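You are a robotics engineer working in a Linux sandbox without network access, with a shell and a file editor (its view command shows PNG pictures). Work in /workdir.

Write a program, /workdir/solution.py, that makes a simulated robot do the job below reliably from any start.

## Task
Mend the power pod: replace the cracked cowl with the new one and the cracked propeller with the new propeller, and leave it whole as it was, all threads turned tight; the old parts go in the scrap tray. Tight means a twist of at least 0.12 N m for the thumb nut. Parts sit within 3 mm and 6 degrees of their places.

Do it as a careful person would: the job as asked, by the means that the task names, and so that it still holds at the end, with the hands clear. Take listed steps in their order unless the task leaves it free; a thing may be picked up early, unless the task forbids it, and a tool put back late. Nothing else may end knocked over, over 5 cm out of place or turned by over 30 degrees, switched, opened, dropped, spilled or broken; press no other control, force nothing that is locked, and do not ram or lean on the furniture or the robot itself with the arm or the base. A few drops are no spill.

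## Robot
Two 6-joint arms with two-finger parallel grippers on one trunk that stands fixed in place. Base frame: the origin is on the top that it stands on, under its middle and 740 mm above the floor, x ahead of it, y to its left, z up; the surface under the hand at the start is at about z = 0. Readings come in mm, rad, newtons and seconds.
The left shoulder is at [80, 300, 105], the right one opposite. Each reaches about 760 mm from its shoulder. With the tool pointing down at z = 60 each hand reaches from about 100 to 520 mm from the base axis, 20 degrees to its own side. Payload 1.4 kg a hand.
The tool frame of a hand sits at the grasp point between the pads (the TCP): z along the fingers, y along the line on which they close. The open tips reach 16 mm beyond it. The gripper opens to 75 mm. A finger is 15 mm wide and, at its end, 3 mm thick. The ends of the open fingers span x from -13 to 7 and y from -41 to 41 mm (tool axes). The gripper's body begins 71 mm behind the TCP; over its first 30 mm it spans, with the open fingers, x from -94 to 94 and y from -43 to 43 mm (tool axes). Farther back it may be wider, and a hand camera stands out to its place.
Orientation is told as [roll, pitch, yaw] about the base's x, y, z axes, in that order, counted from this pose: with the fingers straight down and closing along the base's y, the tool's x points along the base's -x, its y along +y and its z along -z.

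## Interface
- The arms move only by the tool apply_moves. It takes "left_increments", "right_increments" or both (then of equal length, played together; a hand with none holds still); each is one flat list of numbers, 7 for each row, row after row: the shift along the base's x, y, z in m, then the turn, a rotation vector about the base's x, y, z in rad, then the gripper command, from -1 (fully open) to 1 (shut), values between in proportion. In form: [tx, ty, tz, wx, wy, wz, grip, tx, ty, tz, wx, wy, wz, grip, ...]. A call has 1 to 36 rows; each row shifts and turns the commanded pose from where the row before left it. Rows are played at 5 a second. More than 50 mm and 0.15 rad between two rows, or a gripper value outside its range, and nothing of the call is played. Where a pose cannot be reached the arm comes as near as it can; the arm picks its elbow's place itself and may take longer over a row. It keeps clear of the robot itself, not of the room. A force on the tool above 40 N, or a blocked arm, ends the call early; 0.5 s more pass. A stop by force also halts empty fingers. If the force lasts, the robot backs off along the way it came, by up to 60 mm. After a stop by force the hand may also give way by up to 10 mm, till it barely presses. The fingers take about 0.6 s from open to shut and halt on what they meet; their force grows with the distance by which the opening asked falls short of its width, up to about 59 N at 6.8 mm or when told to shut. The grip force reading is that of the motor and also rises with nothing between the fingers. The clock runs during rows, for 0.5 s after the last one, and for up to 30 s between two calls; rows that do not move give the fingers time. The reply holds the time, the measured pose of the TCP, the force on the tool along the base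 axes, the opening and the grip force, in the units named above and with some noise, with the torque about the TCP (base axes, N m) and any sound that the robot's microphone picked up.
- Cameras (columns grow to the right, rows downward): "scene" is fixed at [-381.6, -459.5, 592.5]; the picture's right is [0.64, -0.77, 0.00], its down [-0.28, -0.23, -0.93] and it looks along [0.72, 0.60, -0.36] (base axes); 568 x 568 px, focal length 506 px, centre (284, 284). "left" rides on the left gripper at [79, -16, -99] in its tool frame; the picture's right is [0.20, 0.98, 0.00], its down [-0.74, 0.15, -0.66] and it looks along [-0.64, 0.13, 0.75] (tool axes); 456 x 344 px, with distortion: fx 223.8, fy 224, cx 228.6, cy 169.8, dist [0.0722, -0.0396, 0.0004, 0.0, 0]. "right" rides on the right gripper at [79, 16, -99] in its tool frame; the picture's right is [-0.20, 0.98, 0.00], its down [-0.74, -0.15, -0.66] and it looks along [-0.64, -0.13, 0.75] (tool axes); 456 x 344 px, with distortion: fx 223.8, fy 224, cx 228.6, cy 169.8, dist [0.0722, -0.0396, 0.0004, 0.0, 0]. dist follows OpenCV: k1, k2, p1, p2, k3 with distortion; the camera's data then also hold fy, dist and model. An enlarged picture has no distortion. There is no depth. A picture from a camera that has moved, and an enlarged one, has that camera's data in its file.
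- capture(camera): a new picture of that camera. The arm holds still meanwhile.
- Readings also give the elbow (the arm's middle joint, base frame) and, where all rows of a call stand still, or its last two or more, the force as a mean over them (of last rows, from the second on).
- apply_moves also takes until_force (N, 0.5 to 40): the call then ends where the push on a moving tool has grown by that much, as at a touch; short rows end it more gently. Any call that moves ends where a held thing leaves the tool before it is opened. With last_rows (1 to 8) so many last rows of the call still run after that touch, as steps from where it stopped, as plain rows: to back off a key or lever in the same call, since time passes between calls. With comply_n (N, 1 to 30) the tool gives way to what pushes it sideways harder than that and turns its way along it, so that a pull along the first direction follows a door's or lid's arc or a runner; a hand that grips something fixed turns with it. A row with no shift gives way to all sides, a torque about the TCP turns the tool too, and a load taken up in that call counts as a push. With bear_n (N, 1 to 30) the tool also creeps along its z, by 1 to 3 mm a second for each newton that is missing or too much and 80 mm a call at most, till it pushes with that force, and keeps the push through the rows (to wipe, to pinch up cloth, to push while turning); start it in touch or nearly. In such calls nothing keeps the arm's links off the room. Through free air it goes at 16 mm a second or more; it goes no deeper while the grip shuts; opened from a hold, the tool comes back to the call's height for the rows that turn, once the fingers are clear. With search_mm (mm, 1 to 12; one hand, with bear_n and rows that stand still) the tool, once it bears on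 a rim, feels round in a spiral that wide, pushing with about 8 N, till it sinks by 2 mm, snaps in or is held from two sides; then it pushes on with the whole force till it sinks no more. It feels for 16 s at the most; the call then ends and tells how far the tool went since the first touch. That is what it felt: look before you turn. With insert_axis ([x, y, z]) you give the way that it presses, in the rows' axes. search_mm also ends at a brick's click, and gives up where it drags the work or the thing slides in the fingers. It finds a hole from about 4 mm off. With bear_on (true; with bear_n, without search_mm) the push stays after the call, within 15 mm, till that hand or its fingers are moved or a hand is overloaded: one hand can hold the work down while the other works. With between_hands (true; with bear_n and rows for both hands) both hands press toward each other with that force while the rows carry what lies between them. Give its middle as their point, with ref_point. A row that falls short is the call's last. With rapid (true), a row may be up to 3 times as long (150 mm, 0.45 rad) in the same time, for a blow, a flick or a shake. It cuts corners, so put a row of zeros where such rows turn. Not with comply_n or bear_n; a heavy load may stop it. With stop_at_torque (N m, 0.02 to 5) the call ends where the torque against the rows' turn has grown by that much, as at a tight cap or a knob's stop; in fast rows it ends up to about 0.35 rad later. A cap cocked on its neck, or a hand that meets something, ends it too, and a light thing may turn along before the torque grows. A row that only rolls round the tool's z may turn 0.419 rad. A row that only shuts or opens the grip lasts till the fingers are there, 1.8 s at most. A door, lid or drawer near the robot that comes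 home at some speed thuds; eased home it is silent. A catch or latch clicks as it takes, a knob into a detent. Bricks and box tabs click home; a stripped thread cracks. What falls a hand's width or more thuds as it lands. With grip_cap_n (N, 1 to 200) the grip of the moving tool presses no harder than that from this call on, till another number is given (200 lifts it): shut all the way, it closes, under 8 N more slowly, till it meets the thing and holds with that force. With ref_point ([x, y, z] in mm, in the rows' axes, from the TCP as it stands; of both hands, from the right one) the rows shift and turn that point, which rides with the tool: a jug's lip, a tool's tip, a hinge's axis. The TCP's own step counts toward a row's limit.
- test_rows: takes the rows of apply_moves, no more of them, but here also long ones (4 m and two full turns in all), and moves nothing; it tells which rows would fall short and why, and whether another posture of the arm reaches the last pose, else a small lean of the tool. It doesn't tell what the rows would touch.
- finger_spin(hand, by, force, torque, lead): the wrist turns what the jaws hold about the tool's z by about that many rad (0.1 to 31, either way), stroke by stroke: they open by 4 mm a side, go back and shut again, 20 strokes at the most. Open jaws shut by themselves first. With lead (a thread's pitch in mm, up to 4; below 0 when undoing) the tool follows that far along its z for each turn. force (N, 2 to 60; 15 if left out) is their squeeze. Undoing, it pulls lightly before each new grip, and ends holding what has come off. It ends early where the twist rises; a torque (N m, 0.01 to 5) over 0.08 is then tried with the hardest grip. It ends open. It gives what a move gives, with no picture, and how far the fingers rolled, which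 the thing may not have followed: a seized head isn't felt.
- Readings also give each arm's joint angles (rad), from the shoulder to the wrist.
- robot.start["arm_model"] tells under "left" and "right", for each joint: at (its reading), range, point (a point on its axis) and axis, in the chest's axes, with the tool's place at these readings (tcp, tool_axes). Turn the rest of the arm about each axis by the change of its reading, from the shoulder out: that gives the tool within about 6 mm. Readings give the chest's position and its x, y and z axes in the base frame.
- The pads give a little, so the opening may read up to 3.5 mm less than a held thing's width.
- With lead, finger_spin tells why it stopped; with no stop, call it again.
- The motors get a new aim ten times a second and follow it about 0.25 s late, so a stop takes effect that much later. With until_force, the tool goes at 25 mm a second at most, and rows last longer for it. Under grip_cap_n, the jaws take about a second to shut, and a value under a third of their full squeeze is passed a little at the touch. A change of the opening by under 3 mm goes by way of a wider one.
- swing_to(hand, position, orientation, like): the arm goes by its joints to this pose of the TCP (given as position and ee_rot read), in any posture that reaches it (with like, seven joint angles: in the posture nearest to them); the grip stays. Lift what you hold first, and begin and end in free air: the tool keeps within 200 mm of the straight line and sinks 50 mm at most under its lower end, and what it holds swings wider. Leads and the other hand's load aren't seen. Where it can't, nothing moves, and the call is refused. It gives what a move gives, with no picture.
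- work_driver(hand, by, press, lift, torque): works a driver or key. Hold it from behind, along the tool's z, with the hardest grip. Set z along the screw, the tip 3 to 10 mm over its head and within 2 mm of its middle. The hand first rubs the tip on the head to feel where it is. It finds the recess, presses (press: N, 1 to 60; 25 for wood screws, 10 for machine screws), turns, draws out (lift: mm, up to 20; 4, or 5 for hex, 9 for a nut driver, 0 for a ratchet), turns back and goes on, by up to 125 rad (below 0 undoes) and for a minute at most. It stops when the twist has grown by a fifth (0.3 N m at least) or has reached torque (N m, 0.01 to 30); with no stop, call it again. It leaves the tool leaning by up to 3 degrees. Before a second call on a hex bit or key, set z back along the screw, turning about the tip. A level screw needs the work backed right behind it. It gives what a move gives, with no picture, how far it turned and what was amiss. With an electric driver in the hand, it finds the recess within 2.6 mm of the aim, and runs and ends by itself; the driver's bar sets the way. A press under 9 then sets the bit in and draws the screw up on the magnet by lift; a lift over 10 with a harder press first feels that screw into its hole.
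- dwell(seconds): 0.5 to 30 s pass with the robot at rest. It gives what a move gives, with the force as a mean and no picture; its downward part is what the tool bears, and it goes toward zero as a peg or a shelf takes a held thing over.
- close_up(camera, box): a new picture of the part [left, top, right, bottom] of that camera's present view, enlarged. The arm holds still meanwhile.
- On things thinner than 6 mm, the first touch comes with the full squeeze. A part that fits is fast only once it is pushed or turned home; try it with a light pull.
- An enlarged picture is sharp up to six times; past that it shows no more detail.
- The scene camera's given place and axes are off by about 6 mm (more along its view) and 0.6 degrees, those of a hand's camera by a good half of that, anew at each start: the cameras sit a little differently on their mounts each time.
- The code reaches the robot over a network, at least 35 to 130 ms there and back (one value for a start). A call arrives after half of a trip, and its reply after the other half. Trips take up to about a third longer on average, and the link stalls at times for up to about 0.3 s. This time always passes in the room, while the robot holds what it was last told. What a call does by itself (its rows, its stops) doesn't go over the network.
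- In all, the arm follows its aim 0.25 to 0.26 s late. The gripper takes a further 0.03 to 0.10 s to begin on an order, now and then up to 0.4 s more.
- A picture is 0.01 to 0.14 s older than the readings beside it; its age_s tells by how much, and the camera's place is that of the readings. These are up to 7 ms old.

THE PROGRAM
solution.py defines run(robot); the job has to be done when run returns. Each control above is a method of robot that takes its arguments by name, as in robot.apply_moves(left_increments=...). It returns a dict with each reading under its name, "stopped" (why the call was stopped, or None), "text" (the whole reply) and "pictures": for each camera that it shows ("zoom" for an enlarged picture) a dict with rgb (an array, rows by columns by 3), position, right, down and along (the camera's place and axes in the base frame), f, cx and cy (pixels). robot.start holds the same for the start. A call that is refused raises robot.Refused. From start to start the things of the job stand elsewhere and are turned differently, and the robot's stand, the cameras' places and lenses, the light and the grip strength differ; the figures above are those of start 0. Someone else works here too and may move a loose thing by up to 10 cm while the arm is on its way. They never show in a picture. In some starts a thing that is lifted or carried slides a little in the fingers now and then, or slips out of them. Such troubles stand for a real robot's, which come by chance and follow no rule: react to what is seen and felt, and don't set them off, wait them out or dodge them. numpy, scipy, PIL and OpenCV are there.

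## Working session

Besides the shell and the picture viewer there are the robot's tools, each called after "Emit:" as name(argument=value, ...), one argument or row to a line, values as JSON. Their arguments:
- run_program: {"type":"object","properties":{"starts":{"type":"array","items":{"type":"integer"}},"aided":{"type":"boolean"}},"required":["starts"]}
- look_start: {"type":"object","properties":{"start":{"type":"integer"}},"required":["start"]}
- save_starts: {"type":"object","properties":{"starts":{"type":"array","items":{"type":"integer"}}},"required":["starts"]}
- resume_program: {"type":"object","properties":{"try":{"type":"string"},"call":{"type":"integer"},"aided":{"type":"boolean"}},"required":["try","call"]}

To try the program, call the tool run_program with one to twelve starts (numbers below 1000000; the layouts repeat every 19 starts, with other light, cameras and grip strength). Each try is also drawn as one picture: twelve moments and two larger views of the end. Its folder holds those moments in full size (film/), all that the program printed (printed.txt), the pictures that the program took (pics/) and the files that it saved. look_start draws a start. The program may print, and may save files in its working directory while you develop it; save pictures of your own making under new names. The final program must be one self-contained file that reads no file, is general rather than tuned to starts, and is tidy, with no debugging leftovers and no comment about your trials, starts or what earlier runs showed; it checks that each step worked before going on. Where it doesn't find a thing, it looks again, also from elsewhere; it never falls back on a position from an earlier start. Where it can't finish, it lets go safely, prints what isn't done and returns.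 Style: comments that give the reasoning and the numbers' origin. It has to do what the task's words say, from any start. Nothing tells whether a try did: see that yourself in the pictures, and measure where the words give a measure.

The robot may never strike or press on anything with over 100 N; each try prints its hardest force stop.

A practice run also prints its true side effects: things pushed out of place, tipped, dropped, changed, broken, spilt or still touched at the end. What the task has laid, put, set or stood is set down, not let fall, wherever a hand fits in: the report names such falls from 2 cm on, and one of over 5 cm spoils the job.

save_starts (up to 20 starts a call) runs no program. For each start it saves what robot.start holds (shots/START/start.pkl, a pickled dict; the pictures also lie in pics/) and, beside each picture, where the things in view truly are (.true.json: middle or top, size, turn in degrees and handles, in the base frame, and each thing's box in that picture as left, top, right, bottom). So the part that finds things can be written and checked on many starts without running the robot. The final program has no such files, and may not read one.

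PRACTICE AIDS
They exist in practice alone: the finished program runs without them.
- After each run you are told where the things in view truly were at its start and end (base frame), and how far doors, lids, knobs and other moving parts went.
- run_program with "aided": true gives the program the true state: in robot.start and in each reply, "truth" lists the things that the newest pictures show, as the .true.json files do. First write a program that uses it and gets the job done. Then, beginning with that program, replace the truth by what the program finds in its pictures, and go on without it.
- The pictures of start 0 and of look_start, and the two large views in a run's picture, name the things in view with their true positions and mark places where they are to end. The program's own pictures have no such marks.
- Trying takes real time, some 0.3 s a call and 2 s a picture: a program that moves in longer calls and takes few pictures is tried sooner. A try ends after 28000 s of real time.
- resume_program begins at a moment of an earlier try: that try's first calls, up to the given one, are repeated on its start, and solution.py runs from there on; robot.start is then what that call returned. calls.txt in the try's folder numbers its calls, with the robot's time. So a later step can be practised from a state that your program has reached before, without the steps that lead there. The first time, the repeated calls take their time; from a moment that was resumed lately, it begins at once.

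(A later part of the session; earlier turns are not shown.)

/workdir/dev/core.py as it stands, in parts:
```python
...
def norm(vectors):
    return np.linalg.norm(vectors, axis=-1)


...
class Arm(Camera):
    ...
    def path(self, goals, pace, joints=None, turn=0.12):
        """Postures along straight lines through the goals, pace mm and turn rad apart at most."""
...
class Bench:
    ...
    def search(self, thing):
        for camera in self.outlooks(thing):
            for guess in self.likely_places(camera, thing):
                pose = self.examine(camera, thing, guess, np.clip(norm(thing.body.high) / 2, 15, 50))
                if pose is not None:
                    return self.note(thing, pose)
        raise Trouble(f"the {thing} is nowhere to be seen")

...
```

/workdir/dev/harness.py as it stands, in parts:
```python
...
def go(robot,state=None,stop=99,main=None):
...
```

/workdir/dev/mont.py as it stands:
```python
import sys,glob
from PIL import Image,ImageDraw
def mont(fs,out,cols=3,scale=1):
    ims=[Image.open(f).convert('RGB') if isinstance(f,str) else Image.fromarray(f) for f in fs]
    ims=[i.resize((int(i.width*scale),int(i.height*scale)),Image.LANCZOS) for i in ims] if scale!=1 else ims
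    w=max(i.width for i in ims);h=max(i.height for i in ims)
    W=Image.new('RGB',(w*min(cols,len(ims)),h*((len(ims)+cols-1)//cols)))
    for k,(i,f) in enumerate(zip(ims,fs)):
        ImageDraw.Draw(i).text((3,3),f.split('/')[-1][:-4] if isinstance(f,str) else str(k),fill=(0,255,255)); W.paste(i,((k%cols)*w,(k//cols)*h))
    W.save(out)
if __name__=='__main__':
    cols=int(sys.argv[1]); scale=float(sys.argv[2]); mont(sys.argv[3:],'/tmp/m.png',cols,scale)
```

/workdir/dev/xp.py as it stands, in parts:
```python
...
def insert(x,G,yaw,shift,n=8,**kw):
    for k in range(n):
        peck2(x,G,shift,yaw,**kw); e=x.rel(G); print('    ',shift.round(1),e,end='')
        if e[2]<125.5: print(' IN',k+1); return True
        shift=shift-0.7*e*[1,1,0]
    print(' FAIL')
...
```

Emit:
run_program(
  starts=[301,302,303,304,305,306,307,308,309,310,311,312],
)

```text
start 301: the program ran to its end; ended at 644 s after 392 calls; force stops 0; side effects: none; picture: runs/035_start301/film.png
truly, at the start (base frame, mm): new cowl middle [171.0, 159.0, 26.0], turned 32.0 degrees; spinner backplate middle [317.0, 55.0, 95.0], turned -90.0 degrees; new propeller middle [314.0, 237.0, 20.0], turned -76.0 degrees; spinner cone middle [317.0, 55.0, 124.0], turned -90.0 degrees; cracked cowl middle [317.0, 55.0, 62.0], turned -90.0 degrees; cracked propeller middle [317.0, 55.0, 103.0], turned -90.0 degrees; scrap top [440.0, -196.0, 4.0], turned -82.0 degrees; black plug middle [384.0, -350.0, 6.0], turned -90.0 degrees; propeller rest middle [314.0, 237.0, 12.0], turned -76.0 degrees; scrap tray middle [440.0, -196.0, 15.0], turned -82.0 degrees; black plug middle [384.0, -410.0, 6.0], turned -90.0 degrees; black lead middle [263.0, -380.0, 3.0]; red plug middle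 [384.0, -465.0, 6.0], turned -90.0 degrees; leaflet middle [539.0, 141.0, 133.0], turned -93.0 degrees; red plug middle [384.0, -525.0, 6.0], turned -90.0 degrees; red lead middle [263.0, -495.0, 3.0]
truly, at the end (base frame, mm): new cowl middle [317.0, 55.0, 62.0], turned 17.0 degrees; spinner backplate middle [317.0, 55.0, 95.0], turned -89.0 degrees; new propeller middle [317.0, 55.0, 103.0], turned 89.0 degrees; thick washer middle [317.0, 55.0, 111.0], turned -91.0 degrees; thumb nut middle [317.0, 55.0, 119.0], turned -159.0 degrees; spinner cone middle [317.0, 55.0, 124.0], turned -90.0 degrees; cracked cowl middle [368.0, -192.0, 30.0], turned -124.0 degrees; cracked propeller middle [440.0, -243.0, 9.0], turned -172.0 degrees; scrap top [440.0, -196.0, 4.0], turned -82.0 degrees; black lead middle [263.0, -380.0, 3.0]; red lead middle [263.0, -495.0, 3.0]; black plug middle [384.0, -410.0, 6.0], turned -90.0 degrees; black plug middle [384.0, -350.0, 6.0], turned -90.0 degrees; red plug middle [384.0, -465.0, 6.0], turned -90.0 degrees; propeller rest middle [312.0, 237.0, 12.0], turned -76.0 degrees; red plug middle [384.0, -525.0, 6.0], turned -90.0 degrees
The pod is mended, and the cracked parts are in the scrap tray.

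start 302: the program ran to its end; ended at 645 s after 364 calls; force stops 0; side effects: none; picture: runs/035_start302/film.png
truly, at the start (base frame, mm): new cowl middle [134.0, 106.0, 26.0], turned 39.0 degrees; spinner backplate middle [317.0, 55.0, 95.0], turned -90.0 degrees; new propeller middle [299.0, 303.0, 20.0], turned -106.0 degrees; spinner cone middle [317.0, 55.0, 124.0], turned -90.0 degrees; cracked cowl middle [317.0, 55.0, 62.0], turned -90.0 degrees; cracked propeller middle [317.0, 55.0, 103.0], turned -90.0 degrees; scrap top [390.0, -194.0, 4.0], turned -77.0 degrees; black plug middle [384.0, -350.0, 6.0], turned -90.0 degrees; propeller rest middle [299.0, 303.0, 12.0], turned -106.0 degrees; scrap tray middle [390.0, -194.0, 15.0], turned -77.0 degrees; black plug middle [384.0, -410.0, 6.0], turned -90.0 degrees; leaflet middle [539.0, 200.0, 133.0], turned -104.0 degrees; black lead middle [263.0, -380.0, 3.0]; red plug middle [384.0, -465.0, 6.0], turned -90.0 degrees; red plug middle [384.0, -525.0, 6.0], turned -90.0 degrees; red lead middle [263.0, -495.0, 3.0]
truly, at the end (base frame, mm): new cowl middle [317.0, 55.0, 62.0], turned 62.0 degrees; spinner backplate middle [316.0, 55.0, 95.0], turned -132.0 degrees; new propeller middle [317.0, 55.0, 103.0], turned 89.0 degrees; thick washer middle [317.0, 55.0, 111.0], turned -135.0 degrees; thumb nut middle [317.0, 55.0, 119.0], turned -95.0 degrees; spinner cone middle [317.0, 55.0, 124.0], turned -91.0 degrees; cracked propeller middle [395.0, -235.0, 9.0], turned -167.0 degrees; scrap top [390.0, -194.0, 4.0], turned -77.0 degrees; black lead middle [263.0, -380.0, 3.0]; propeller rest middle [299.0, 303.0, 12.0], turned -106.0 degrees; red lead middle [263.0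, -495.0, 3.0]; black plug middle [384.0, -410.0, 6.0], turned -90.0 degrees; black plug middle [384.0, -350.0, 6.0], turned -90.0 degrees; red plug middle [384.0, -465.0, 6.0], turned -90.0 degrees; red plug middle [384.0, -525.0, 6.0], turned -90.0 degrees; orange plug middle [380.0, -580.0, 6.0], turned -90.0 degrees
The pod is mended, and the cracked parts are in the scrap tray.

start 303: the program ran to its end; ended at 613 s after 378 calls; force stops 0; side effects: none; picture: runs/035_start303/film.png
truly, at the start (base frame, mm): new cowl middle [318.0, 161.0, 26.0], turned 104.0 degrees; spinner backplate middle [317.0, 55.0, 95.0], turned -90.0 degrees; new propeller middle [191.0, 164.0, 20.0], turned -62.0 degrees; spinner cone middle [317.0, 55.0, 124.0], turned -90.0 degrees; cracked cowl middle [317.0, 55.0, 62.0], turned -90.0 degrees; cracked propeller middle [317.0, 55.0, 103.0], turned -90.0 degrees; scrap top [417.0, -208.0, 4.0], turned -84.0 degrees; black plug middle [384.0, -350.0, 6.0], turned -90.0 degrees; scrap tray middle [417.0, -208.0, 15.0], turned -84.0 degrees; black plug middle [384.0, -410.0, 6.0], turned -90.0 degrees; black lead middle [263.0, -380.0, 3.0]; red plug middle [384.0, -465.0, 6.0], turned -90.0 degrees; leaflet middle [555.0, 127.0, 133.0], turned -87.0 degrees; red plug middle [384.0, -525.0, 6.0], turned -90.0 degrees; propeller rest middle [191.0, 164.0, 12.0], turned -62.0 degrees; red lead middle [263.0, -495.0, 3.0]
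truly, at the end (base frame, mm): new cowl middle [317.0, 55.0, 62.0], turned 89.0 degrees; spinner backplate middle [317.0, 55.0, 95.0], turned -89.0 degrees; new propeller middle [317.0, 55.0, 103.0], turned -90.0 degrees; thick washer middle [317.0, 55.0, 111.0], turned -90.0 degrees; thumb nut middle [317.0, 55.0, 119.0], turned -155.0 degrees; spinner cone middle [317.0, 55.0, 124.0], turned -91.0 degrees; cracked cowl middle [348.0, -199.0, 30.0], turned -125.0 degrees; cracked propeller middle [422.0, -250.0, 9.0], turned -175.0 degrees; scrap top [418.0, -211.0, 4.0], turned -84.0 degrees; black lead middle [263.0, -380.0, 3.0]; red lead middle [263.0, -495.0, 3.0]; black plug middle [384.0, -410.0, 6.0], turned -90.0 degrees; black plug middle [384.0, -350.0, 6.0], turned -90.0 degrees; red plug middle [384.0, -465.0, 6.0], turned -90.0 degrees; red plug middle [384.0, -525.0, 6.0], turned -90.0 degrees; orange plug middle [380.0, -580.0, 6.0], turned -90.0 degrees
The pod is mended, and the cracked parts are in the scrap tray.

start 304: the program ran to its end; ended at 667 s after 426 calls; force stops 0; side effects: none; picture: runs/035_start304/film.png
truly, at the start (base frame, mm): new cowl middle [375.0, 544.0, 26.0], turned -18.0 degrees; spinner backplate middle [367.0, 305.0, 95.0], turned -90.0 degrees; new propeller middle [254.0, 390.0, 20.0], turned -63.0 degrees; spinner cone middle [367.0, 305.0, 124.0], turned -90.0 degrees; cracked cowl middle [367.0, 305.0, 62.0], turned -90.0 degrees; cracked propeller middle [367.0, 305.0, 103.0], turned -90.0 degrees; scrap top [460.0, 107.0, 4.0], turned -91.0 degrees; red plug middle [434.0, -275.0, 6.0], turned -90.0 degrees; orange plug middle [430.0, -330.0, 6.0], turned -90.0 degrees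; red plug middle [434.0, -215.0, 6.0], turned -90.0 degrees; red lead middle [313.0, -245.0, 3.0]; black plug middle [434.0, -160.0, 6.0], turned -90.0 degrees; propeller rest middle [254.0, 390.0, 12.0], turned -63.0 degrees; black lead middle [313.0, -130.0, 3.0]; scrap tray middle [460.0, 107.0, 15.0], turned -91.0 degrees; black plug middle [434.0, -100.0, 6.0], turned -90.0 degrees
truly, at the end (base frame, mm): new cowl middle [367.0, 305.0, 62.0], turned -55.0 degrees; spinner backplate middle [367.0, 304.0, 95.0], turned -89.0 degrees; new propeller middle [367.0, 305.0, 103.0], turned -91.0 degrees; thick washer middle [367.0, 305.0, 111.0], turned -90.0 degrees; thumb nut middle [367.0, 305.0, 119.0], turned -144.0 degrees; spinner cone middle [367.0, 305.0, 124.0], turned -90.0 degrees; cracked cowl middle [391.0, 89.0, 30.0], turned -123.0 degrees; cracked propeller middle [456.0, 145.0, 9.0], turned -2.0 degrees; scrap top [460.0, 108.0, 4.0], turned -91.0 degrees; red plug middle [434.0, -275.0, 6.0], turned -90.0 degrees; orange plug middle [430.0, -330.0, 6.0], turned -90.0 degrees; red plug middle [434.0, -215.0, 6.0], turned -90.0 degrees; red lead middle [313.0, -245.0, 3.0]; black plug middle [434.0, -160.0, 6.0], turned -90.0 degrees; propeller rest middle [254.0, 390.0, 12.0], turned -63.0 degrees; black lead middle [313.0, -130.0, 3.0]
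The pod is mended, and the cracked parts are in the scrap tray.

start 305: the program ran to its end; ended at 565 s after 338 calls; force stops 0; side effects: none; picture: runs/035_start305/film.png
truly, at the start (base frame, mm): new cowl middle [417.0, 441.0, 26.0], turned -155.0 degrees; spinner backplate middle [367.0, 305.0, 95.0], turned -90.0 degrees; new propeller middle [253.0, 534.0, 20.0], turned -77.0 degrees; spinner cone middle [367.0, 305.0, 124.0], turned -90.0 degrees; cracked cowl middle [367.0, 305.0, 62.0], turned -90.0 degrees; cracked propeller middle [367.0, 305.0, 103.0], turned -90.0 degrees; scrap top [483.0, 133.0, 4.0], turned -98.0 degrees; red plug middle [434.0, -275.0, 6.0], turned -90.0 degrees; orange plug middle [430.0, -330.0, 6.0], turned -90.0 degrees; red plug middle [434.0, -215.0, 6.0], turned -90.0 degrees; red lead middle [313.0, -245.0, 3.0]; black plug middle [434.0, -160.0, 6.0], turned -90.0 degrees; scrap tray middle [483.0, 133.0, 15.0], turned -98.0 degrees; black lead middle [313.0, -130.0, 3.0]; black plug middle [434.0, -100.0, 6.0], turned -90.0 degrees; leaflet middle [657.0, 460.0, 133.0], turned -93.0 degrees
truly, at the end (base frame, mm): new cowl middle [367.0, 305.0, 62.0], turned -175.0 degrees; spinner backplate middle [367.0, 304.0, 95.0], turned -152.0 degrees; new propeller middle [367.0, 305.0, 103.0], turned -90.0 degrees; thick washer middle [367.0, 305.0, 111.0], turned -155.0 degrees; thumb nut middle [367.0, 305.0, 119.0], turned -155.0 degrees; spinner cone middle [367.0, 305.0, 124.0], turned -90.0 degrees; cracked cowl middle [414.0, 122.0, 30.0], turned -117.0 degrees; cracked propeller middle [488.0, 169.0, 9.0], turned 172.0 degrees; scrap top [483.0, 133.0, 4.0], turned -98.0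 degrees; red plug middle [434.0, -275.0, 6.0], turned -90.0 degrees; orange plug middle [430.0, -330.0, 6.0], turned -90.0 degrees; red plug middle [434.0, -215.0, 6.0], turned -90.0 degrees; red lead middle [313.0, -245.0, 3.0]; black plug middle [434.0, -160.0, 6.0], turned -90.0 degrees; black lead middle [313.0, -130.0, 3.0]; black plug middle [434.0, -100.0, 6.0], turned -90.0 degrees
The pod is mended, and the cracked parts are in the scrap tray.

start 306: the program ran to its end; ended at 697 s after 402 calls; force stops 0; side effects: none; picture: runs/035_start306/film.png
truly, at the start (base frame, mm): new cowl middle [313.0, 605.0, 26.0], turned -71.0 degrees; spinner backplate middle [367.0, 305.0, 95.0], turned -90.0 degrees; new propeller middle [430.0, 502.0, 20.0], turned -90.0 degrees; spinner cone middle [367.0, 305.0, 124.0], turned -90.0 degrees; cracked cowl middle [367.0, 305.0, 62.0], turned -90.0 degrees; cracked propeller middle [367.0, 305.0, 103.0], turned -90.0 degrees; scrap top [373.0, 104.0, 4.0], turned -97.0 degrees; red plug middle [434.0, -275.0, 6.0], turned -90.0 degrees; orange plug middle [430.0, -330.0, 6.0], turned -90.0 degrees; red plug middle [434.0, -215.0, 6.0], turned -90.0 degrees; red lead middle [313.0, -245.0, 3.0]; black plug middle [434.0, -160.0, 6.0], turned -90.0 degrees; black lead middle [313.0, -130.0, 3.0]; scrap tray middle [373.0, 104.0, 15.0], turned -97.0 degrees; black plug middle [434.0, -100.0, 6.0], turned -90.0 degrees; propeller rest middle [430.0, 502.0, 12.0], turned -90.0 degrees
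truly, at the end (base frame, mm): new cowl middle [367.0, 305.0, 62.0], turned -121.0 degrees; spinner backplate middle [367.0, 305.0, 95.0], turned -90.0 degrees; new propeller middle [367.0, 305.0, 103.0], turned -90.0 degrees; thick washer middle [367.0, 305.0, 111.0], turned -90.0 degrees; thumb nut middle [367.0, 305.0, 119.0], turned 41.0 degrees; spinner cone middle [367.0, 305.0, 124.0], turned -90.0 degrees; cracked cowl middle [300.0, 96.0, 30.0], turned -131.0 degrees; cracked propeller middle [371.0, 140.0, 9.0], turned -8.0 degrees; scrap top [373.0, 104.0, 4.0], turned -97.0 degrees; red plug middle [434.0, -275.0, 6.0], turned -90.0 degrees; orange plug middle [430.0, -330.0, 6.0], turned -90.0 degrees; red plug middle [434.0, -215.0, 6.0], turned -90.0 degrees; red lead middle [313.0, -245.0, 3.0]; black plug middle [434.0, -160.0, 6.0], turned -90.0 degrees; black lead middle [313.0, -130.0, 3.0]; black plug middle [434.0, -100.0, 6.0], turned -90.0 degrees
Trouble with the cracked propeller: there is no place for the cracked propeller in the scrap tray.
The pod is mended, and the cracked parts are in the scrap tray.

start 307: the program ran to its end; ended at 596 s after 352 calls; force stops 0; side effects: none; picture: runs/035_start307/film.png
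truly, at the start (base frame, mm): new cowl middle [409.0, 413.0, 26.0], turned -55.0 degrees; spinner backplate middle [367.0, 305.0, 95.0], turned -90.0 degrees; new propeller middle [357.0, 554.0, 20.0], turned -128.0 degrees; spinner cone middle [367.0, 305.0, 124.0], turned -90.0 degrees; cracked cowl middle [367.0, 305.0, 62.0], turned -90.0 degrees; cracked propeller middle [367.0, 305.0, 103.0], turned -90.0 degrees; red plug middle [434.0, -275.0, 6.0], turned -90.0 degrees; orange plug middle [430.0, -330.0, 6.0], turned -90.0 degrees; red plug middle [434.0, -215.0, 6.0], turned -90.0 degrees; red lead middle [313.0, -245.0, 3.0]; black plug middle [434.0, -160.0, 6.0], turned -90.0 degrees; scrap tray middle [402.0, 112.0, 15.0], turned -113.0 degrees; black lead middle [313.0, -130.0, 3.0]; black plug middle [434.0, -100.0, 6.0], turned -90.0 degrees; leaflet middle [624.0, 468.0, 133.0], turned -89.0 degrees; propeller rest middle [357.0, 554.0, 12.0], turned -128.0 degrees
truly, at the end (base frame, mm): new cowl middle [367.0, 305.0, 62.0], turned -74.0 degrees; spinner backplate middle [367.0, 305.0, 95.0], turned -89.0 degrees; new propeller middle [367.0, 304.0, 103.0], turned -90.0 degrees; thick washer middle [367.0, 305.0, 111.0], turned -91.0 degrees; thumb nut middle [367.0, 305.0, 119.0], turned 91.0 degrees; spinner cone middle [367.0, 305.0, 124.0], turned -90.0 degrees; cracked cowl middle [331.0, 122.0, 30.0], turned -125.0 degrees; cracked propeller middle [414.0, 146.0, 9.0], turned 157.0 degrees; red plug middle [434.0, -275.0, 6.0], turned -90.0 degrees; orange plug middle [430.0, -330.0, 6.0], turned -90.0 degrees; red plug middle [434.0, -215.0, 6.0], turned -90.0 degrees; red lead middle [313.0, -245.0, 3.0]; black plug middle [434.0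, -160.0, 6.0], turned -90.0 degrees; black lead middle [313.0, -130.0, 3.0]; black plug middle [434.0, -100.0, 6.0], turned -90.0 degrees; propeller rest middle [357.0, 554.0, 12.0], turned -128.0 degrees
The pod is mended, and the cracked parts are in the scrap tray.

start 308: the program ran to its end; ended at 579 s after 346 calls; force stops 0; side effects: none; picture: runs/035_start308/film.png
truly, at the start (base frame, mm): new cowl middle [233.0, 479.0, 26.0], turned -133.0 degrees; spinner backplate middle [367.0, 305.0, 95.0], turned -90.0 degrees; new propeller middle [342.0, 523.0, 20.0], turned -109.0 degrees; spinner cone middle [367.0, 305.0, 124.0], turned -90.0 degrees; cracked cowl middle [367.0, 305.0, 62.0], turned -90.0 degrees; cracked propeller middle [367.0, 305.0, 103.0], turned -90.0 degrees; scrap top [458.0, 98.0, 4.0], turned -91.0 degrees; red plug middle [434.0, -275.0, 6.0], turned -90.0 degrees; orange plug middle [430.0, -330.0, 6.0], turned -90.0 degrees; red plug middle [434.0, -215.0, 6.0], turned -90.0 degrees; red lead middle [313.0, -245.0, 3.0]; black plug middle [434.0, -160.0, 6.0], turned -90.0 degrees; black lead middle [313.0, -130.0, 3.0]; black plug middle [434.0, -100.0, 6.0], turned -90.0 degrees; scrap tray middle [458.0, 98.0, 15.0], turned -91.0 degrees; leaflet middle [612.0, 419.0, 133.0], turned -92.0 degrees
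truly, at the end (base frame, mm): new cowl middle [367.0, 305.0, 62.0], turned -176.0 degrees; spinner backplate middle [367.0, 305.0, 95.0], turned -89.0 degrees; new propeller middle [367.0, 305.0, 103.0], turned -90.0 degrees; thick washer middle [367.0, 305.0, 111.0], turned -111.0 degrees; thumb nut middle [367.0, 305.0, 119.0], turned -159.0 degrees; spinner cone middle [367.0, 305.0, 124.0], turned -90.0 degrees; cracked cowl middle [390.0, 74.0, 30.0], turned -125.0 degrees; cracked propeller middle [461.0, 130.0, 9.0], turned 179.0 degrees; scrap top [458.0, 98.0, 4.0], turned -91.0 degrees; red plug middle [434.0, -275.0, 6.0], turned -90.0 degrees; orange plug middle [430.0, -330.0, 6.0], turned -90.0 degrees; red plug middle [434.0, -215.0, 6.0], turned -90.0 degrees; red lead middle [313.0, -245.0, 3.0]; black plug middle [434.0, -160.0, 6.0], turned -90.0 degrees; black lead middle [313.0, -130.0, 3.0]; black plug middle [434.0, -100.0, 6.0], turned -90.0 degrees
The pod is mended, and the cracked parts are in the scrap tray.

start 309: the program ran to its end; ended at 613 s after 372 calls; force stops 0; side effects: none; picture: runs/035_start309/film.png
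truly, at the start (base frame, mm): new cowl middle [229.0, 68.0, 26.0], turned -41.0 degrees; spinner backplate middle [317.0, 55.0, 95.0], turned -90.0 degrees; new propeller middle [232.0, 280.0, 20.0], turned -73.0 degrees; spinner cone middle [317.0, 55.0, 124.0], turned -90.0 degrees; cracked cowl middle [317.0, 55.0, 62.0], turned -90.0 degrees; cracked propeller middle [317.0, 55.0, 103.0], turned -90.0 degrees; scrap top [261.0, -240.0, 4.0], turned -93.0 degrees; black plug middle [384.0, -350.0, 6.0], turned -90.0 degrees; leaflet middle [532.0, 209.0, 133.0], turned -99.0 degrees; black plug middle [384.0, -410.0, 6.0], turned -90.0 degrees; scrap tray middle [261.0, -240.0, 15.0], turned -93.0 degrees; propeller rest middle [232.0, 280.0, 12.0], turned -73.0 degrees; black lead middle [263.0, -380.0, 3.0]; red plug middle [384.0, -465.0, 6.0], turned -90.0 degrees; red plug middle [384.0, -525.0, 6.0], turned -90.0 degrees; red lead middle [263.0, -495.0, 3.0]
truly, at the end (base frame, mm): new cowl middle [317.0, 55.0, 62.0], turned -11.0 degrees; spinner backplate middle [317.0, 55.0, 95.0], turned -111.0 degrees; new propeller middle [317.0, 55.0, 103.0], turned 89.0 degrees; thick washer middle [317.0, 55.0, 111.0], turned -169.0 degrees; thumb nut middle [317.0, 55.0, 119.0], turned -140.0 degrees; spinner cone middle [317.0, 55.0, 124.0], turned -90.0 degrees; cracked cowl middle [329.0, -262.0, 30.0], turned -137.0 degrees; cracked propeller middle [258.0, -205.0, 9.0], turned 177.0 degrees; scrap top [261.0, -240.0, 4.0], turned -93.0 degrees; black lead middle [263.0, -380.0, 3.0]; propeller rest middle [231.0, 279.0, 12.0], turned -73.0 degrees; red lead middle [263.0, -495.0, 3.0]; black plug middle [384.0, -410.0, 6.0], turned -90.0 degrees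; black plug middle [384.0, -350.0, 6.0], turned -90.0 degrees; red plug middle [384.0, -465.0, 6.0], turned -90.0 degrees; scrap tray middle [261.0, -240.0, 15.0], turned -93.0 degrees
The pod is mended, and the cracked parts are in the scrap tray.

start 310: the program ran to its end; ended at 359 s after 231 calls; force stops 0; side effects: none; picture: runs/035_start310/film.png
truly, at the start (base frame, mm): new cowl middle [378.0, 476.0, 26.0], turned 68.0 degrees; spinner backplate middle [367.0, 305.0, 95.0], turned -90.0 degrees; new propeller middle [248.0, 444.0, 20.0], turned -114.0 degrees; spinner cone middle [367.0, 305.0, 124.0], turned -90.0 degrees; cracked cowl middle [367.0, 305.0, 62.0], turned -90.0 degrees; cracked propeller middle [367.0, 305.0, 103.0], turned -90.0 degrees; red plug middle [434.0, -275.0, 6.0], turned -90.0 degrees; orange plug middle [430.0, -330.0, 6.0], turned -90.0 degrees; red plug middle [434.0, -215.0, 6.0], turned -90.0 degrees; red lead middle [313.0, -245.0, 3.0]; black plug middle [434.0, -160.0, 6.0], turned -90.0 degrees; leaflet middle [590.0, 379.0, 133.0], turned -91.0 degrees; scrap tray middle [296.0, 142.0, 15.0], turned -104.0 degrees; black lead middle [313.0, -130.0, 3.0]; black plug middle [434.0, -100.0, 6.0], turned -90.0 degrees; propeller rest middle [248.0, 444.0, 12.0], turned -114.0 degrees
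truly, at the end (base frame, mm): new cowl middle [367.0, 305.0, 62.0], turned 40.0 degrees; spinner backplate middle [69.0, 80.0, 4.0], turned -165.0 degrees; new propeller middle [248.0, 444.0, 20.0], turned -114.0 degrees; thick washer middle [306.0, 442.0, 3.0], turned -101.0 degrees; thumb nut middle [266.0, 319.0, 6.0], turned 132.0 degrees; spinner cone middle [174.0, 500.0, 25.0], turned -31.0 degrees; cracked cowl middle [360.0, 144.0, 30.0], turned -119.0 degrees; cracked propeller middle [280.0, 103.0, 9.0], turned 166.0 degrees; scrap top [296.0, 139.0, 4.0], turned -103.0 degrees; red plug middle [434.0, -275.0, 6.0], turned -90.0 degrees; orange plug middle [430.0, -330.0, 6.0], turned -90.0 degrees; red plug middle [434.0, -215.0, 6.0], turned -90.0 degrees; red lead middle [313.0, -245.0, 3.0]; black plug middle [434.0, -160.0, 6.0], turned -90.0 degrees; propeller rest middle [248.0, 444.0, 12.0], turned -114.0 degrees; black lead middle [313.0, -130.0, 3.0]
Trouble with the backplate: the left hand was stopped (left hand out of reach, approached as far as the arm can).
Trouble with the backplate: the left hand was stopped (left hand out of reach, approached as far as the arm can).
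Trouble with the backplate: the left hand was stopped (left hand out of reach, approached as far as the arm can).
Trouble with the backplate: the left hand was stopped (left hand out of reach, approached as far as the arm can).
Trouble with the backplate: the left hand was stopped (left hand out of reach, approached as far as the arm can).
Stopped: the backplate could not be got on the pod.
Not done: putting the backplate on the pod.
Not done: putting the new propeller on the pod.
Not done: putting the washer on the pod.
Not done: putting the thumb nut on the pod.
Not done: putting the cone on the pod.

start 311: the program ran to its end; ended at 591 s after 349 calls; force stops 0; side effects: none; picture: runs/035_start311/film.png
truly, at the start (base frame, mm): new cowl middle [429.0, 411.0, 26.0], turned -46.0 degrees; spinner backplate middle [367.0, 305.0, 95.0], turned -90.0 degrees; new propeller middle [213.0, 448.0, 20.0], turned -101.0 degrees; spinner cone middle [367.0, 305.0, 124.0], turned -90.0 degrees; cracked cowl middle [367.0, 305.0, 62.0], turned -90.0 degrees; cracked propeller middle [367.0, 305.0, 103.0], turned -90.0 degrees; red plug middle [434.0, -275.0, 6.0], turned -90.0 degrees; orange plug middle [430.0, -330.0, 6.0], turned -90.0 degrees; red plug middle [434.0, -215.0, 6.0], turned -90.0 degrees; red lead middle [313.0, -245.0, 3.0]; black plug middle [434.0, -160.0, 6.0], turned -90.0 degrees; scrap tray middle [337.0, 127.0, 15.0], turned -115.0 degrees; black lead middle [313.0, -130.0, 3.0]; black plug middle [434.0, -100.0, 6.0], turned -90.0 degrees; propeller rest middle [213.0, 448.0, 12.0], turned -101.0 degrees; leaflet middle [666.0, 359.0, 133.0], turned -91.0 degrees
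truly, at the end (base frame, mm): new cowl middle [367.0, 305.0, 62.0], turned -63.0 degrees; spinner backplate middle [367.0, 304.0, 95.0], turned -150.0 degrees; new propeller middle [367.0, 305.0, 103.0], turned -90.0 degrees; thick washer middle [367.0, 304.0, 111.0], turned 166.0 degrees; thumb nut middle [367.0, 305.0, 119.0], turned 29.0 degrees; spinner cone middle [367.0, 305.0, 124.0], turned -90.0 degrees; cracked cowl middle [326.0, 109.0, 30.0], turned -126.0 degrees; cracked propeller middle [352.0, 160.0, 9.0], turned 155.0 degrees; scrap top [337.0, 127.0, 4.0], turned -115.0 degrees; red plug middle [434.0, -275.0, 6.0], turned -90.0 degrees; orange plug middle [430.0, -330.0, 6.0], turned -90.0 degrees; red plug middle [434.0, -215.0, 6.0], turned -90.0 degrees; red lead middle [313.0, -245.0, 3.0]; black plug middle [434.0, -160.0, 6.0], turned -90.0 degrees; propeller rest middle [212.0, 448.0, 12.0], turned -101.0 degrees; black lead middle [313.0, -130.0, 3.0]
The pod is mended, and the cracked parts are in the scrap tray.

start 312: the program ran to its end; ended at 559 s after 334 calls; force stops 0; side effects: none; picture: runs/035_start312/film.png
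truly, at the start (base frame, mm): new cowl middle [369.0, 439.0, 26.0], turned 21.0 degrees; spinner backplate middle [367.0, 305.0, 95.0], turned -90.0 degrees; new propeller middle [211.0, 425.0, 20.0], turned -65.0 degrees; spinner cone middle [367.0, 305.0, 124.0], turned -90.0 degrees; cracked cowl middle [367.0, 305.0, 62.0], turned -90.0 degrees; cracked propeller middle [367.0, 305.0, 103.0], turned -90.0 degrees; scrap top [329.0, 125.0, 4.0], turned -87.0 degrees; red plug middle [434.0, -275.0, 6.0], turned -90.0 degrees; orange plug middle [430.0, -330.0, 6.0], turned -90.0 degrees; red plug middle [434.0, -215.0, 6.0], turned -90.0 degrees; red lead middle [313.0, -245.0, 3.0]; black plug middle [434.0, -160.0, 6.0], turned -90.0 degrees; black lead middle [313.0, -130.0, 3.0]; propeller rest middle [211.0, 425.0, 12.0], turned -65.0 degrees; black plug middle [434.0, -100.0, 6.0], turned -90.0 degrees; wiring chart middle [699.0, -435.0, 173.0], turned -90.0 degrees
truly, at the end (base frame, mm): new cowl middle [367.0, 304.0, 62.0], turned -3.0 degrees; spinner backplate middle [367.0, 305.0, 95.0], turned -153.0 degrees; new propeller middle [367.0, 305.0, 103.0], turned -90.0 degrees; thick washer middle [366.0, 305.0, 111.0], turned -159.0 degrees; thumb nut middle [367.0, 305.0, 119.0], turned -159.0 degrees; spinner cone middle [367.0, 305.0, 124.0], turned -90.0 degrees; cracked cowl middle [323.0, 105.0, 30.0], turned -128.0 degrees; cracked propeller middle [324.0, 160.0, 9.0], turned -177.0 degrees; scrap top [329.0, 125.0, 4.0], turned -87.0 degrees; red plug middle [434.0, -275.0, 6.0], turned -90.0 degrees; orange plug middle [430.0, -330.0, 6.0], turned -90.0 degrees; red plug middle [434.0, -215.0, 6.0], turned -90.0 degrees; red lead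 middle [313.0, -245.0, 3.0]; black plug middle [434.0, -160.0, 6.0], turned -90.0 degrees; propeller rest middle [210.0, 425.0, 12.0], turned -65.0 degrees; black lead middle [313.0, -130.0, 3.0]
The pod is mended, and the cracked parts are in the scrap tray.
```

View /workdir/runs/035_start310/film.png

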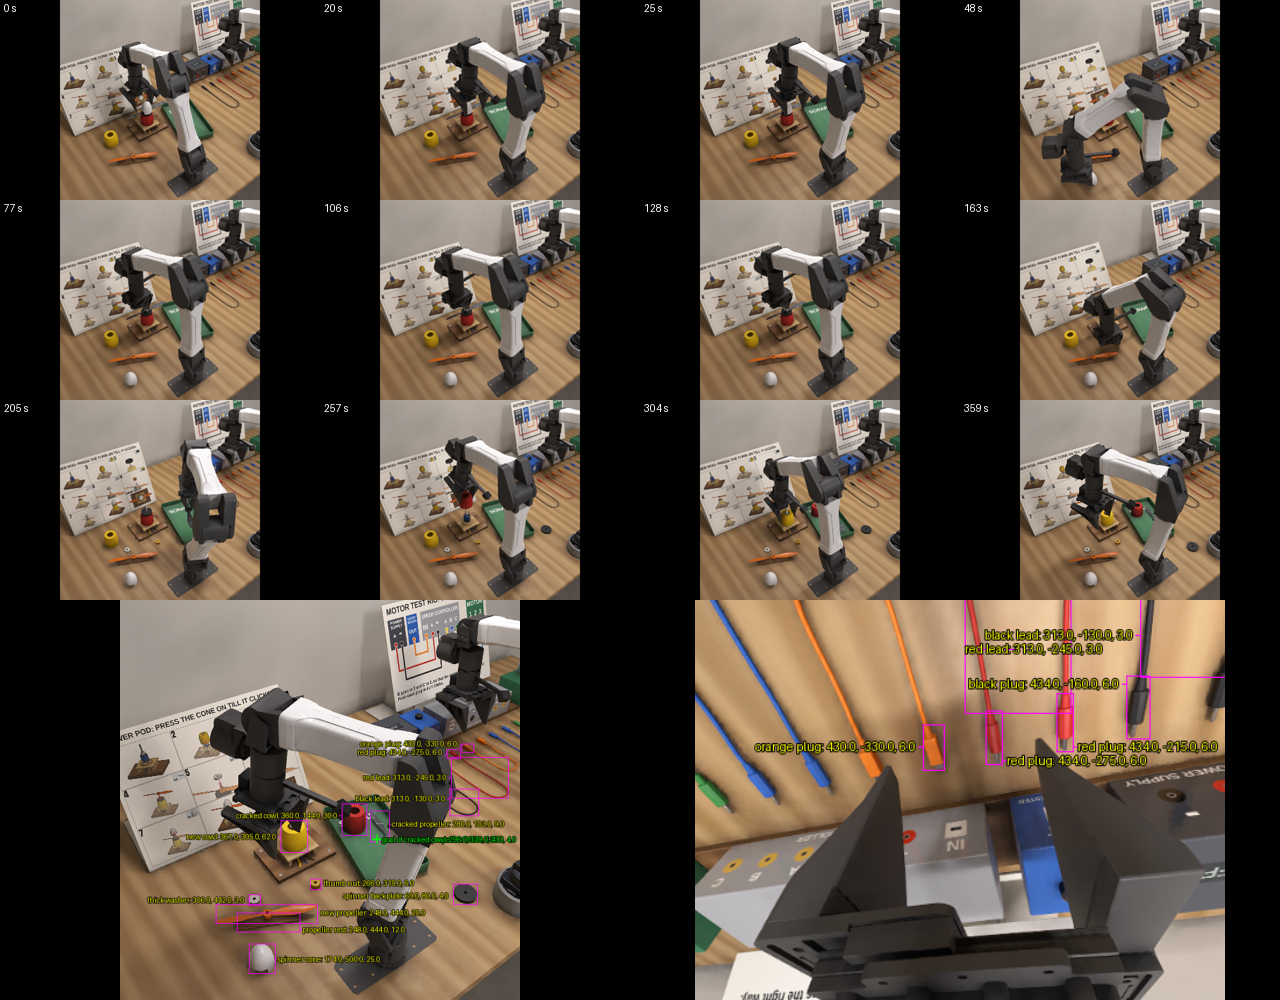

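```bash
cd /workdir/runs/035_start310; ls; ls film; sed -n 120,240p calls.txt | cut -c1-170
```

```text
calls.txt
film
film.png
pics
printed.txt
solution.py
00_0s.png
01_20s.png
02_25s.png
03_48s.png
04_77s.png
05_106s.png
06_128s.png
07_163s.png
08_205s.png
09_257s.png
10_304s.png
11_359s.png
120 204.7 s close_up
121 208.2 s apply_moves
122 208.3 s close_up
123 208.6 s capture
124 211.0 s apply_moves
125 212.6 s apply_moves
126 213.6 s apply_moves
127 214.6 s apply_moves
128 216.2 s apply_moves
129 216.3 s close_up
130 221.9 s apply_moves
131 222.0 s close_up
132 223.7 s apply_moves
133 224.9 s apply_moves
134 226.8 s apply_moves
135 229.2 s apply_moves
136 233.7 s apply_moves
137 233.8 s close_up
138 233.9 s capture
139 236.3 s apply_moves
140 237.9 s apply_moves
141 239.1 s apply_moves
142 240.1 s apply_moves
143 241.9 s apply_moves
144 242.0 s close_up
145 247.7 s apply_moves
146 247.8 s close_up
147 249.7 s apply_moves
148 251.1 s apply_moves
149 252.6 s apply_moves
150 257.1 s apply_moves
151 259.9 s apply_moves
152 260.0 s close_up
153 263.7 s apply_moves
154 263.8 s close_up
155 264.0 s capture
156 266.4 s apply_moves
157 268.0 s apply_moves
158 269.2 s apply_moves
159 270.2 s apply_moves
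160 272.0 s apply_moves
161 272.1 s close_up
162 277.4 s apply_moves
163 277.6 s close_up
164 279.6 s apply_moves
165 280.9 s apply_moves
166 282.3 s apply_moves
167 284.7 s apply_moves
168 288.1 s apply_moves
169 288.2 s close_up
170 288.6 s close_up
171 290.1 s apply_moves
172 291.1 s apply_moves
173 295.4 s apply_moves
174 299.6 s apply_moves
175 301.0 s apply_moves
176 302.2 s apply_moves
177 303.7 s apply_moves
178 305.5 s apply_moves
179 310.9 s apply_moves
180 311.0 s close_up
181 313.9 s apply_moves
182 314.0 s capture
183 314.1 s close_up
184 314.3 s test_rows
185 314.4 s test_rows
186 314.6 s test_rows
187 314.6 s test_rows
188 314.7 s test_rows
189 314.9 s test_rows
190 318.3 s apply_moves
191 318.3 s close_up
192 320.0 s apply_moves
193 321.2 s apply_moves
194 322.2 s apply_moves
195 322.3 s test_rows
196 322.4 s test_rows
197 322.5 s test_rows
198 322.6 s test_rows
199 326.8 s apply_moves
200 326.9 s close_up
201 328.4 s apply_moves
202 329.4 s apply_moves
203 330.2 s apply_moves
204 330.3 s test_rows
205 330.4 s test_rows
206 330.5 s test_rows
207 330.6 s test_rows
208 334.2 s apply_moves
209 334.3 s close_up
210 336.0 s apply_moves
211 337.0 s apply_moves
212 338.0 s apply_moves
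213 338.1 s test_rows
214 338.2 s test_rows
215 338.3 s test_rows
216 338.4 s test_rows
217 342.0 s apply_moves
218 342.1 s close_up
219 343.8 s apply_moves
220 344.8 s apply_moves
221 345.8 s apply_moves
222 345.9 s test_rows
223 346.0 s test_rows
224 346.1 s test_rows
225 346.2 s test_rows
226 349.9 s apply_moves
227 349.9 s close_up
228 351.6 s apply_moves
229 352.4 s apply_moves
230 353.4 s apply_moves
231 358.9 s apply_moves
```

```bash
cd /workdir; python3 dev/mont.py 2 1 runs/035_start310/film/09_257s.png runs/035_start310/film/11_359s.png; cat > solution.py <<'EOF'
import sys; sys.path.insert(0,'/workdir/dev')
import harness
def run(robot):
    harness.go(robot)
EOF
cp runs/035_start310/solution.py dev/final_035.py; ls runs/035_start310/pics | tail -20
```

```text
201_zoom.json
201_zoom.png
202_zoom.json
202_zoom.png
213_zoom.json
213_zoom.png
215_left.json
215_left.png
216_zoom.json
216_zoom.png
224_zoom.json
224_zoom.png
234_zoom.json
234_zoom.png
243_zoom.json
243_zoom.png
253_zoom.json
253_zoom.png
262_zoom.json
262_zoom.png
```

View /tmp/m.png

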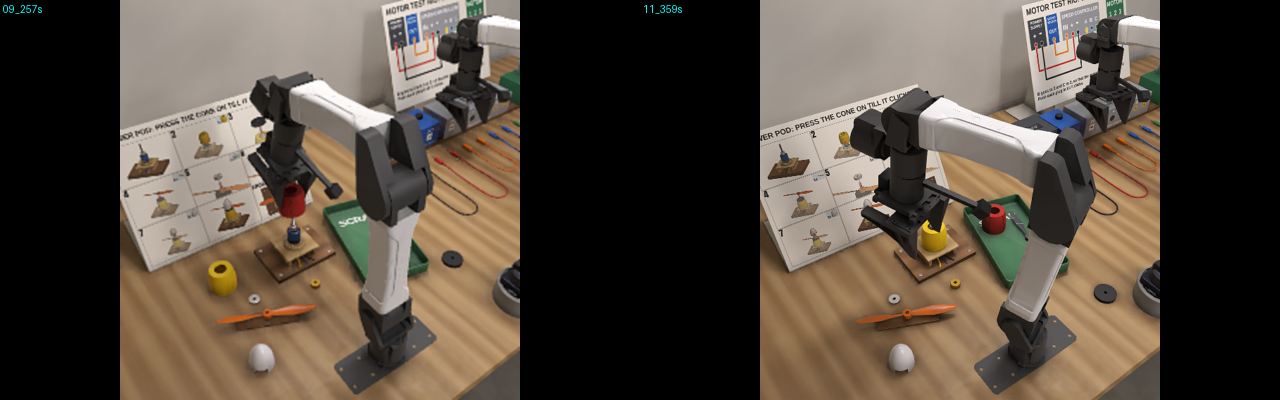

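```bash
cd /workdir; python3 dev/mont.py 3 1 runs/035_start302/film/1[01]_*.png runs/035_start302/film/07_*.png; ls runs/035_start302/film
```

```text
00_0s.png
01_18s.png
02_43s.png
03_75s.png
04_108s.png
05_142s.png
06_209s.png
07_262s.png
08_330s.png
09_417s.png
10_580s.png
11_645s.png
```

View /workdir/runs/035_start302/film.png

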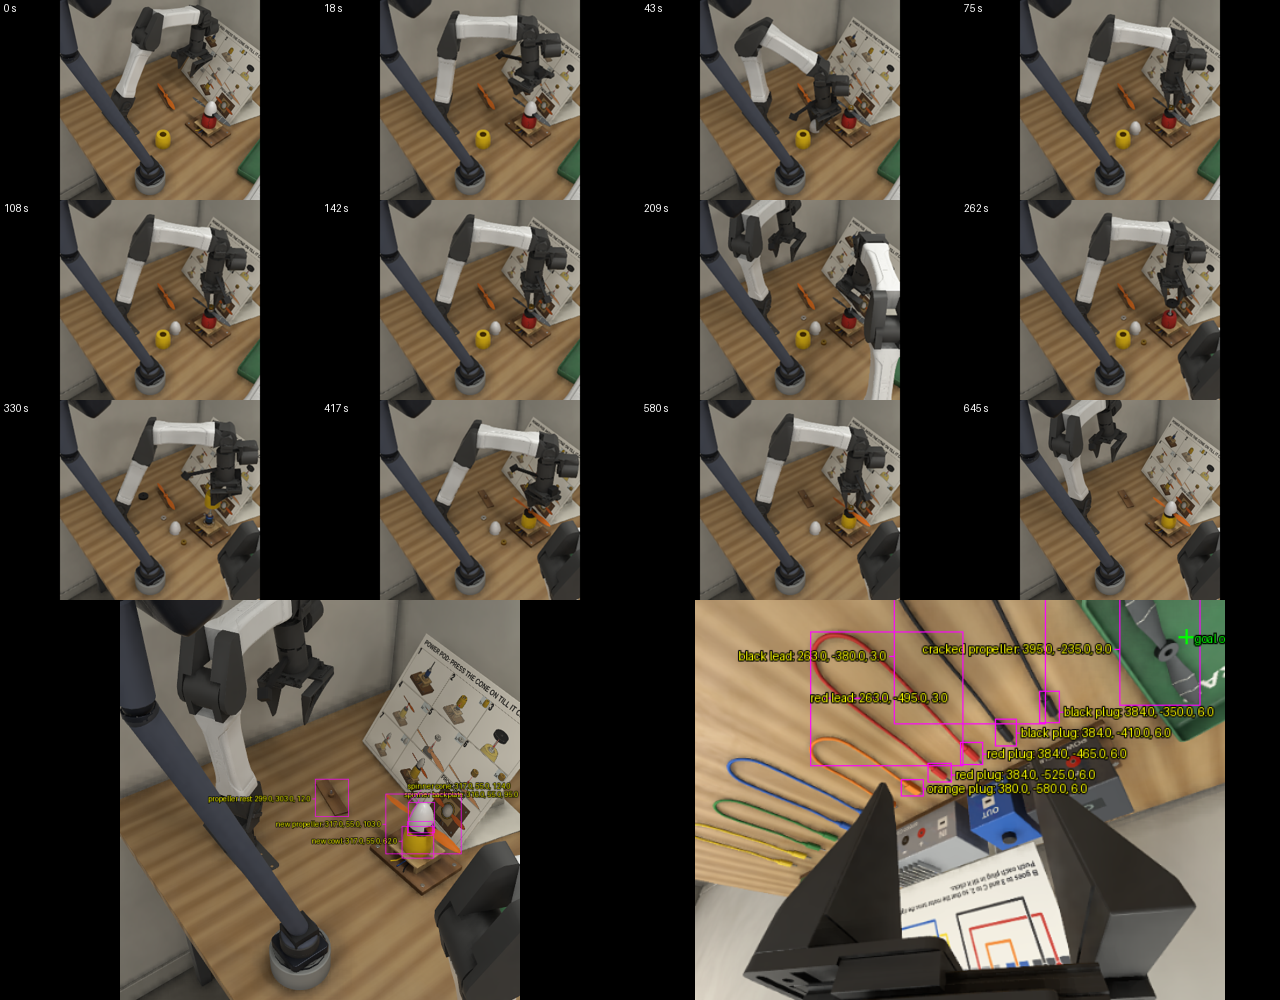

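```bash
cd /workdir; grep -n "close_up\|capture" runs/035_start302/calls.txt | awk '$2>285 && $2<325' | cut -c1-60; ls runs/035_start302/pics/*.png | sed 's/.*\///' | tr '\n' ' '; cat dev/mont.py
```

```text
162:162 285.5 s close_up
168:168 299.0 s close_up
170:170 302.2 s close_up
171:171 302.4 s capture
177:177 310.6 s close_up
183:183 319.8 s close_up
000_left.png 000_right.png 000_scene.png 001_scene.png 002_zoom.png 005_zoom.png 006_zoom.png 008_zoom.png 010_zoom.png 013_zoom.png 016_zoom.png 018_zoom.png 019_zoom.png 020_scene.png 021_zoom.png 022_scene.png 023_zoom.png 024_scene.png 025_zoom.png 028_zoom.png 037_zoom.png 038_left.png 046_zoom.png 048_zoom.png 100_zoom.png 101_left.png 108_zoom.png 112_zoom.png 121_zoom.png 122_left.png 128_zoom.png 132_zoom.png 133_zoom.png 135_zoom.png 137_zoom.png 140_zoom.png 142_zoom.png 144_zoom.png 146_zoom.png 147_zoom.png 154_zoom.png 157_zoom.png 158_right.png 164_zoom.png 169_zoom.png 179_zoom.png 180_left.png 188_zoom.png 191_zoom.png 198_zoom.png 200_zoom.png 201_right.png 207_zoom.png 214_zoom.png 221_zoom.png 222_zoom.png 234_zoom.png 241_zoom.png 242_zoom.png 256_zoom.png 263_zoom.png 264_zoom.png 276_zoom.png 283_zoom.png 284_zoom.png 295_zoom.png 303_zoom.png 304_zoom.png 313_zoom.png 392_zoom.png 398_zoom.png 399_zoom.png import sys,glob
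from PIL import Image,ImageDraw
def mont(fs,out,cols=3,scale=1):
    ims=[Image.open(f).convert('RGB') if isinstance(f,str) else Image.fromarray(f) for f in fs]
    ims=[i.resize((int(i.width*scale),int(i.height*scale)),Image.LANCZOS) for i in ims] if scale!=1 else ims
    w=max(i.width for i in ims);h=max(i.height for i in ims)
    W=Image.new('RGB',(w*min(cols,len(ims)),h*((len(ims)+cols-1)//cols)))
    for k,(i,f) in enumerate(zip(ims,fs)):
        ImageDraw.Draw(i).text((3,3),f.split('/')[-1][:-4] if isinstance(f,str) else str(k),fill=(0,255,255)); W.paste(i,((k%cols)*w,(k//cols)*h))
    W.save(out)
if __name__=='__main__':
    cols=int(sys.argv[1]); scale=float(sys.argv[2]); mont(sys.argv[3:],'/tmp/m.png',cols,scale)
```

```bash
cd /workdir/runs/035_start302/pics; python3 ../../../dev/mont.py 3 0.8 198_zoom.png 201_right.png 207_zoom.png
```

```text
(no output)
```

View /tmp/m.png

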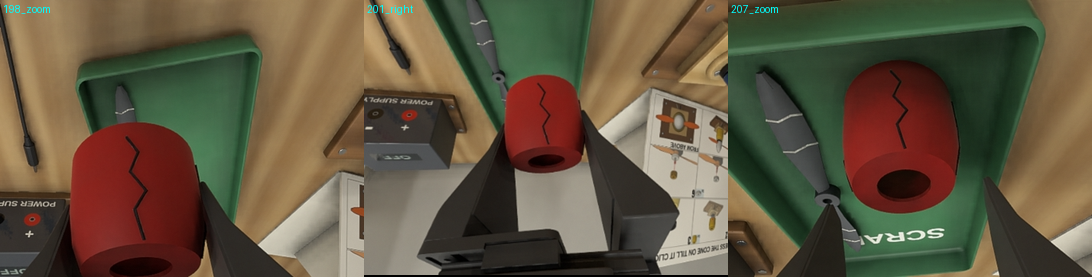

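```bash
cd /workdir/runs; python3 - <<'EOF'
import glob,re,numpy as np
rows=[]
for f in sorted(glob.glob('03[1-4]_start*/log.txt')):
    step=''
    for l in open(f):
        if 'STEP' in l: step=l.split('STEP')[1].split('real')[0].strip()
        m=re.search(r'fit (\d+) hold ([\d.]+)/(\d+).* d \[(.*)\]',l)
        if m:
            d=np.array(m.group(4).split(),float); rows.append((np.linalg.norm(d),f.split('/')[0],m.group(1),step,m.group(2),d))
rows.sort(key=lambda r:-r[0])
print(len(rows))
for r in rows[:16]: print(round(r[0],1),*r[1:])
rows.sort(key=lambda r:float(r[4]))
for r in rows[:10]: print(round(r[0],1),*r[1:])
EOF
```

```text
466
15.4 031_start11 65 11 cone on the pod 0.58 [  8.1  -6.5 -11.4]
13.4 031_start11 70 11 cone on the pod 0.62 [ 8.4 -3.9 -9.7]
13.0 031_start11 84 11 cone on the pod 0.58 [  6.3  -4.  -10.6]
11.9 031_start11 78 11 cone on the pod 0.54 [  5.6  -1.1 -10.4]
6.5 031_start11 67 11 cone on the pod 0.45 [ 3.5 -5.2  1.7]
5.8 033_start206 56 10 thumb nut on the pod 0.65 [ 2.5  4.1 -3.3]
4.9 034_start4040 49 10 thumb nut on the pod 0.69 [ 4.2  0.2 -2.6]
4.8 034_start70111 53 10 thumb nut on the pod 0.71 [ 4.3  0.7 -2.1]
4.8 033_start202 50 10 thumb nut on the pod 0.61 [-3.7  0.2 -3.1]
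4.8 032_start15 32 3 cracked propeller in the scrap tray 0.54 [-4.7  0.4 -0.7]
4.7 033_start202 20 1 thumb nut on the table 0.58 [-0.8  4.2 -2. ]
4.7 034_start201 53 10 thumb nut on the pod 0.78 [ 3.5 -2.  -2.4]
4.6 032_start18 15 0 cone on the table 0.78 [ 1.  -2.7 -3.6]
4.2 033_start12 18 1 thumb nut on the table 0.63 [-0.4  4.  -1.3]
4.2 034_start1003 16 1 thumb nut on the table 0.74 [-3.4 -1.2 -2.2]
4.2 031_start11 72 11 cone on the pod 0.37 [ 1.5 -3.9 -0.2]
4.2 031_start11 72 11 cone on the pod 0.37 [ 1.5 -3.9 -0.2]
1.2 031_start11 80 11 cone on the pod 0.41 [-0.9  0.8 -0.3]
3.5 031_start11 73 11 cone on the pod 0.42 [ 1.1 -0.6 -3.3]
6.5 031_start11 67 11 cone on the pod 0.45 [ 3.5 -5.2  1.7]
11.9 031_start11 78 11 cone on the pod 0.54 [  5.6  -1.1 -10.4]
4.8 032_start15 32 3 cracked propeller in the scrap tray 0.54 [-4.7  0.4 -0.7]
15.4 031_start11 65 11 cone on the pod 0.58 [  8.1  -6.5 -11.4]
13.0 031_start11 84 11 cone on the pod 0.58 [  6.3  -4.  -10.6]
4.7 033_start202 20 1 thumb nut on the table 0.58 [-0.8  4.2 -2. ]
2.0 034_start2022 46 10 thumb nut on the pod 0.59 [-0.2  0.2 -2. ]
```

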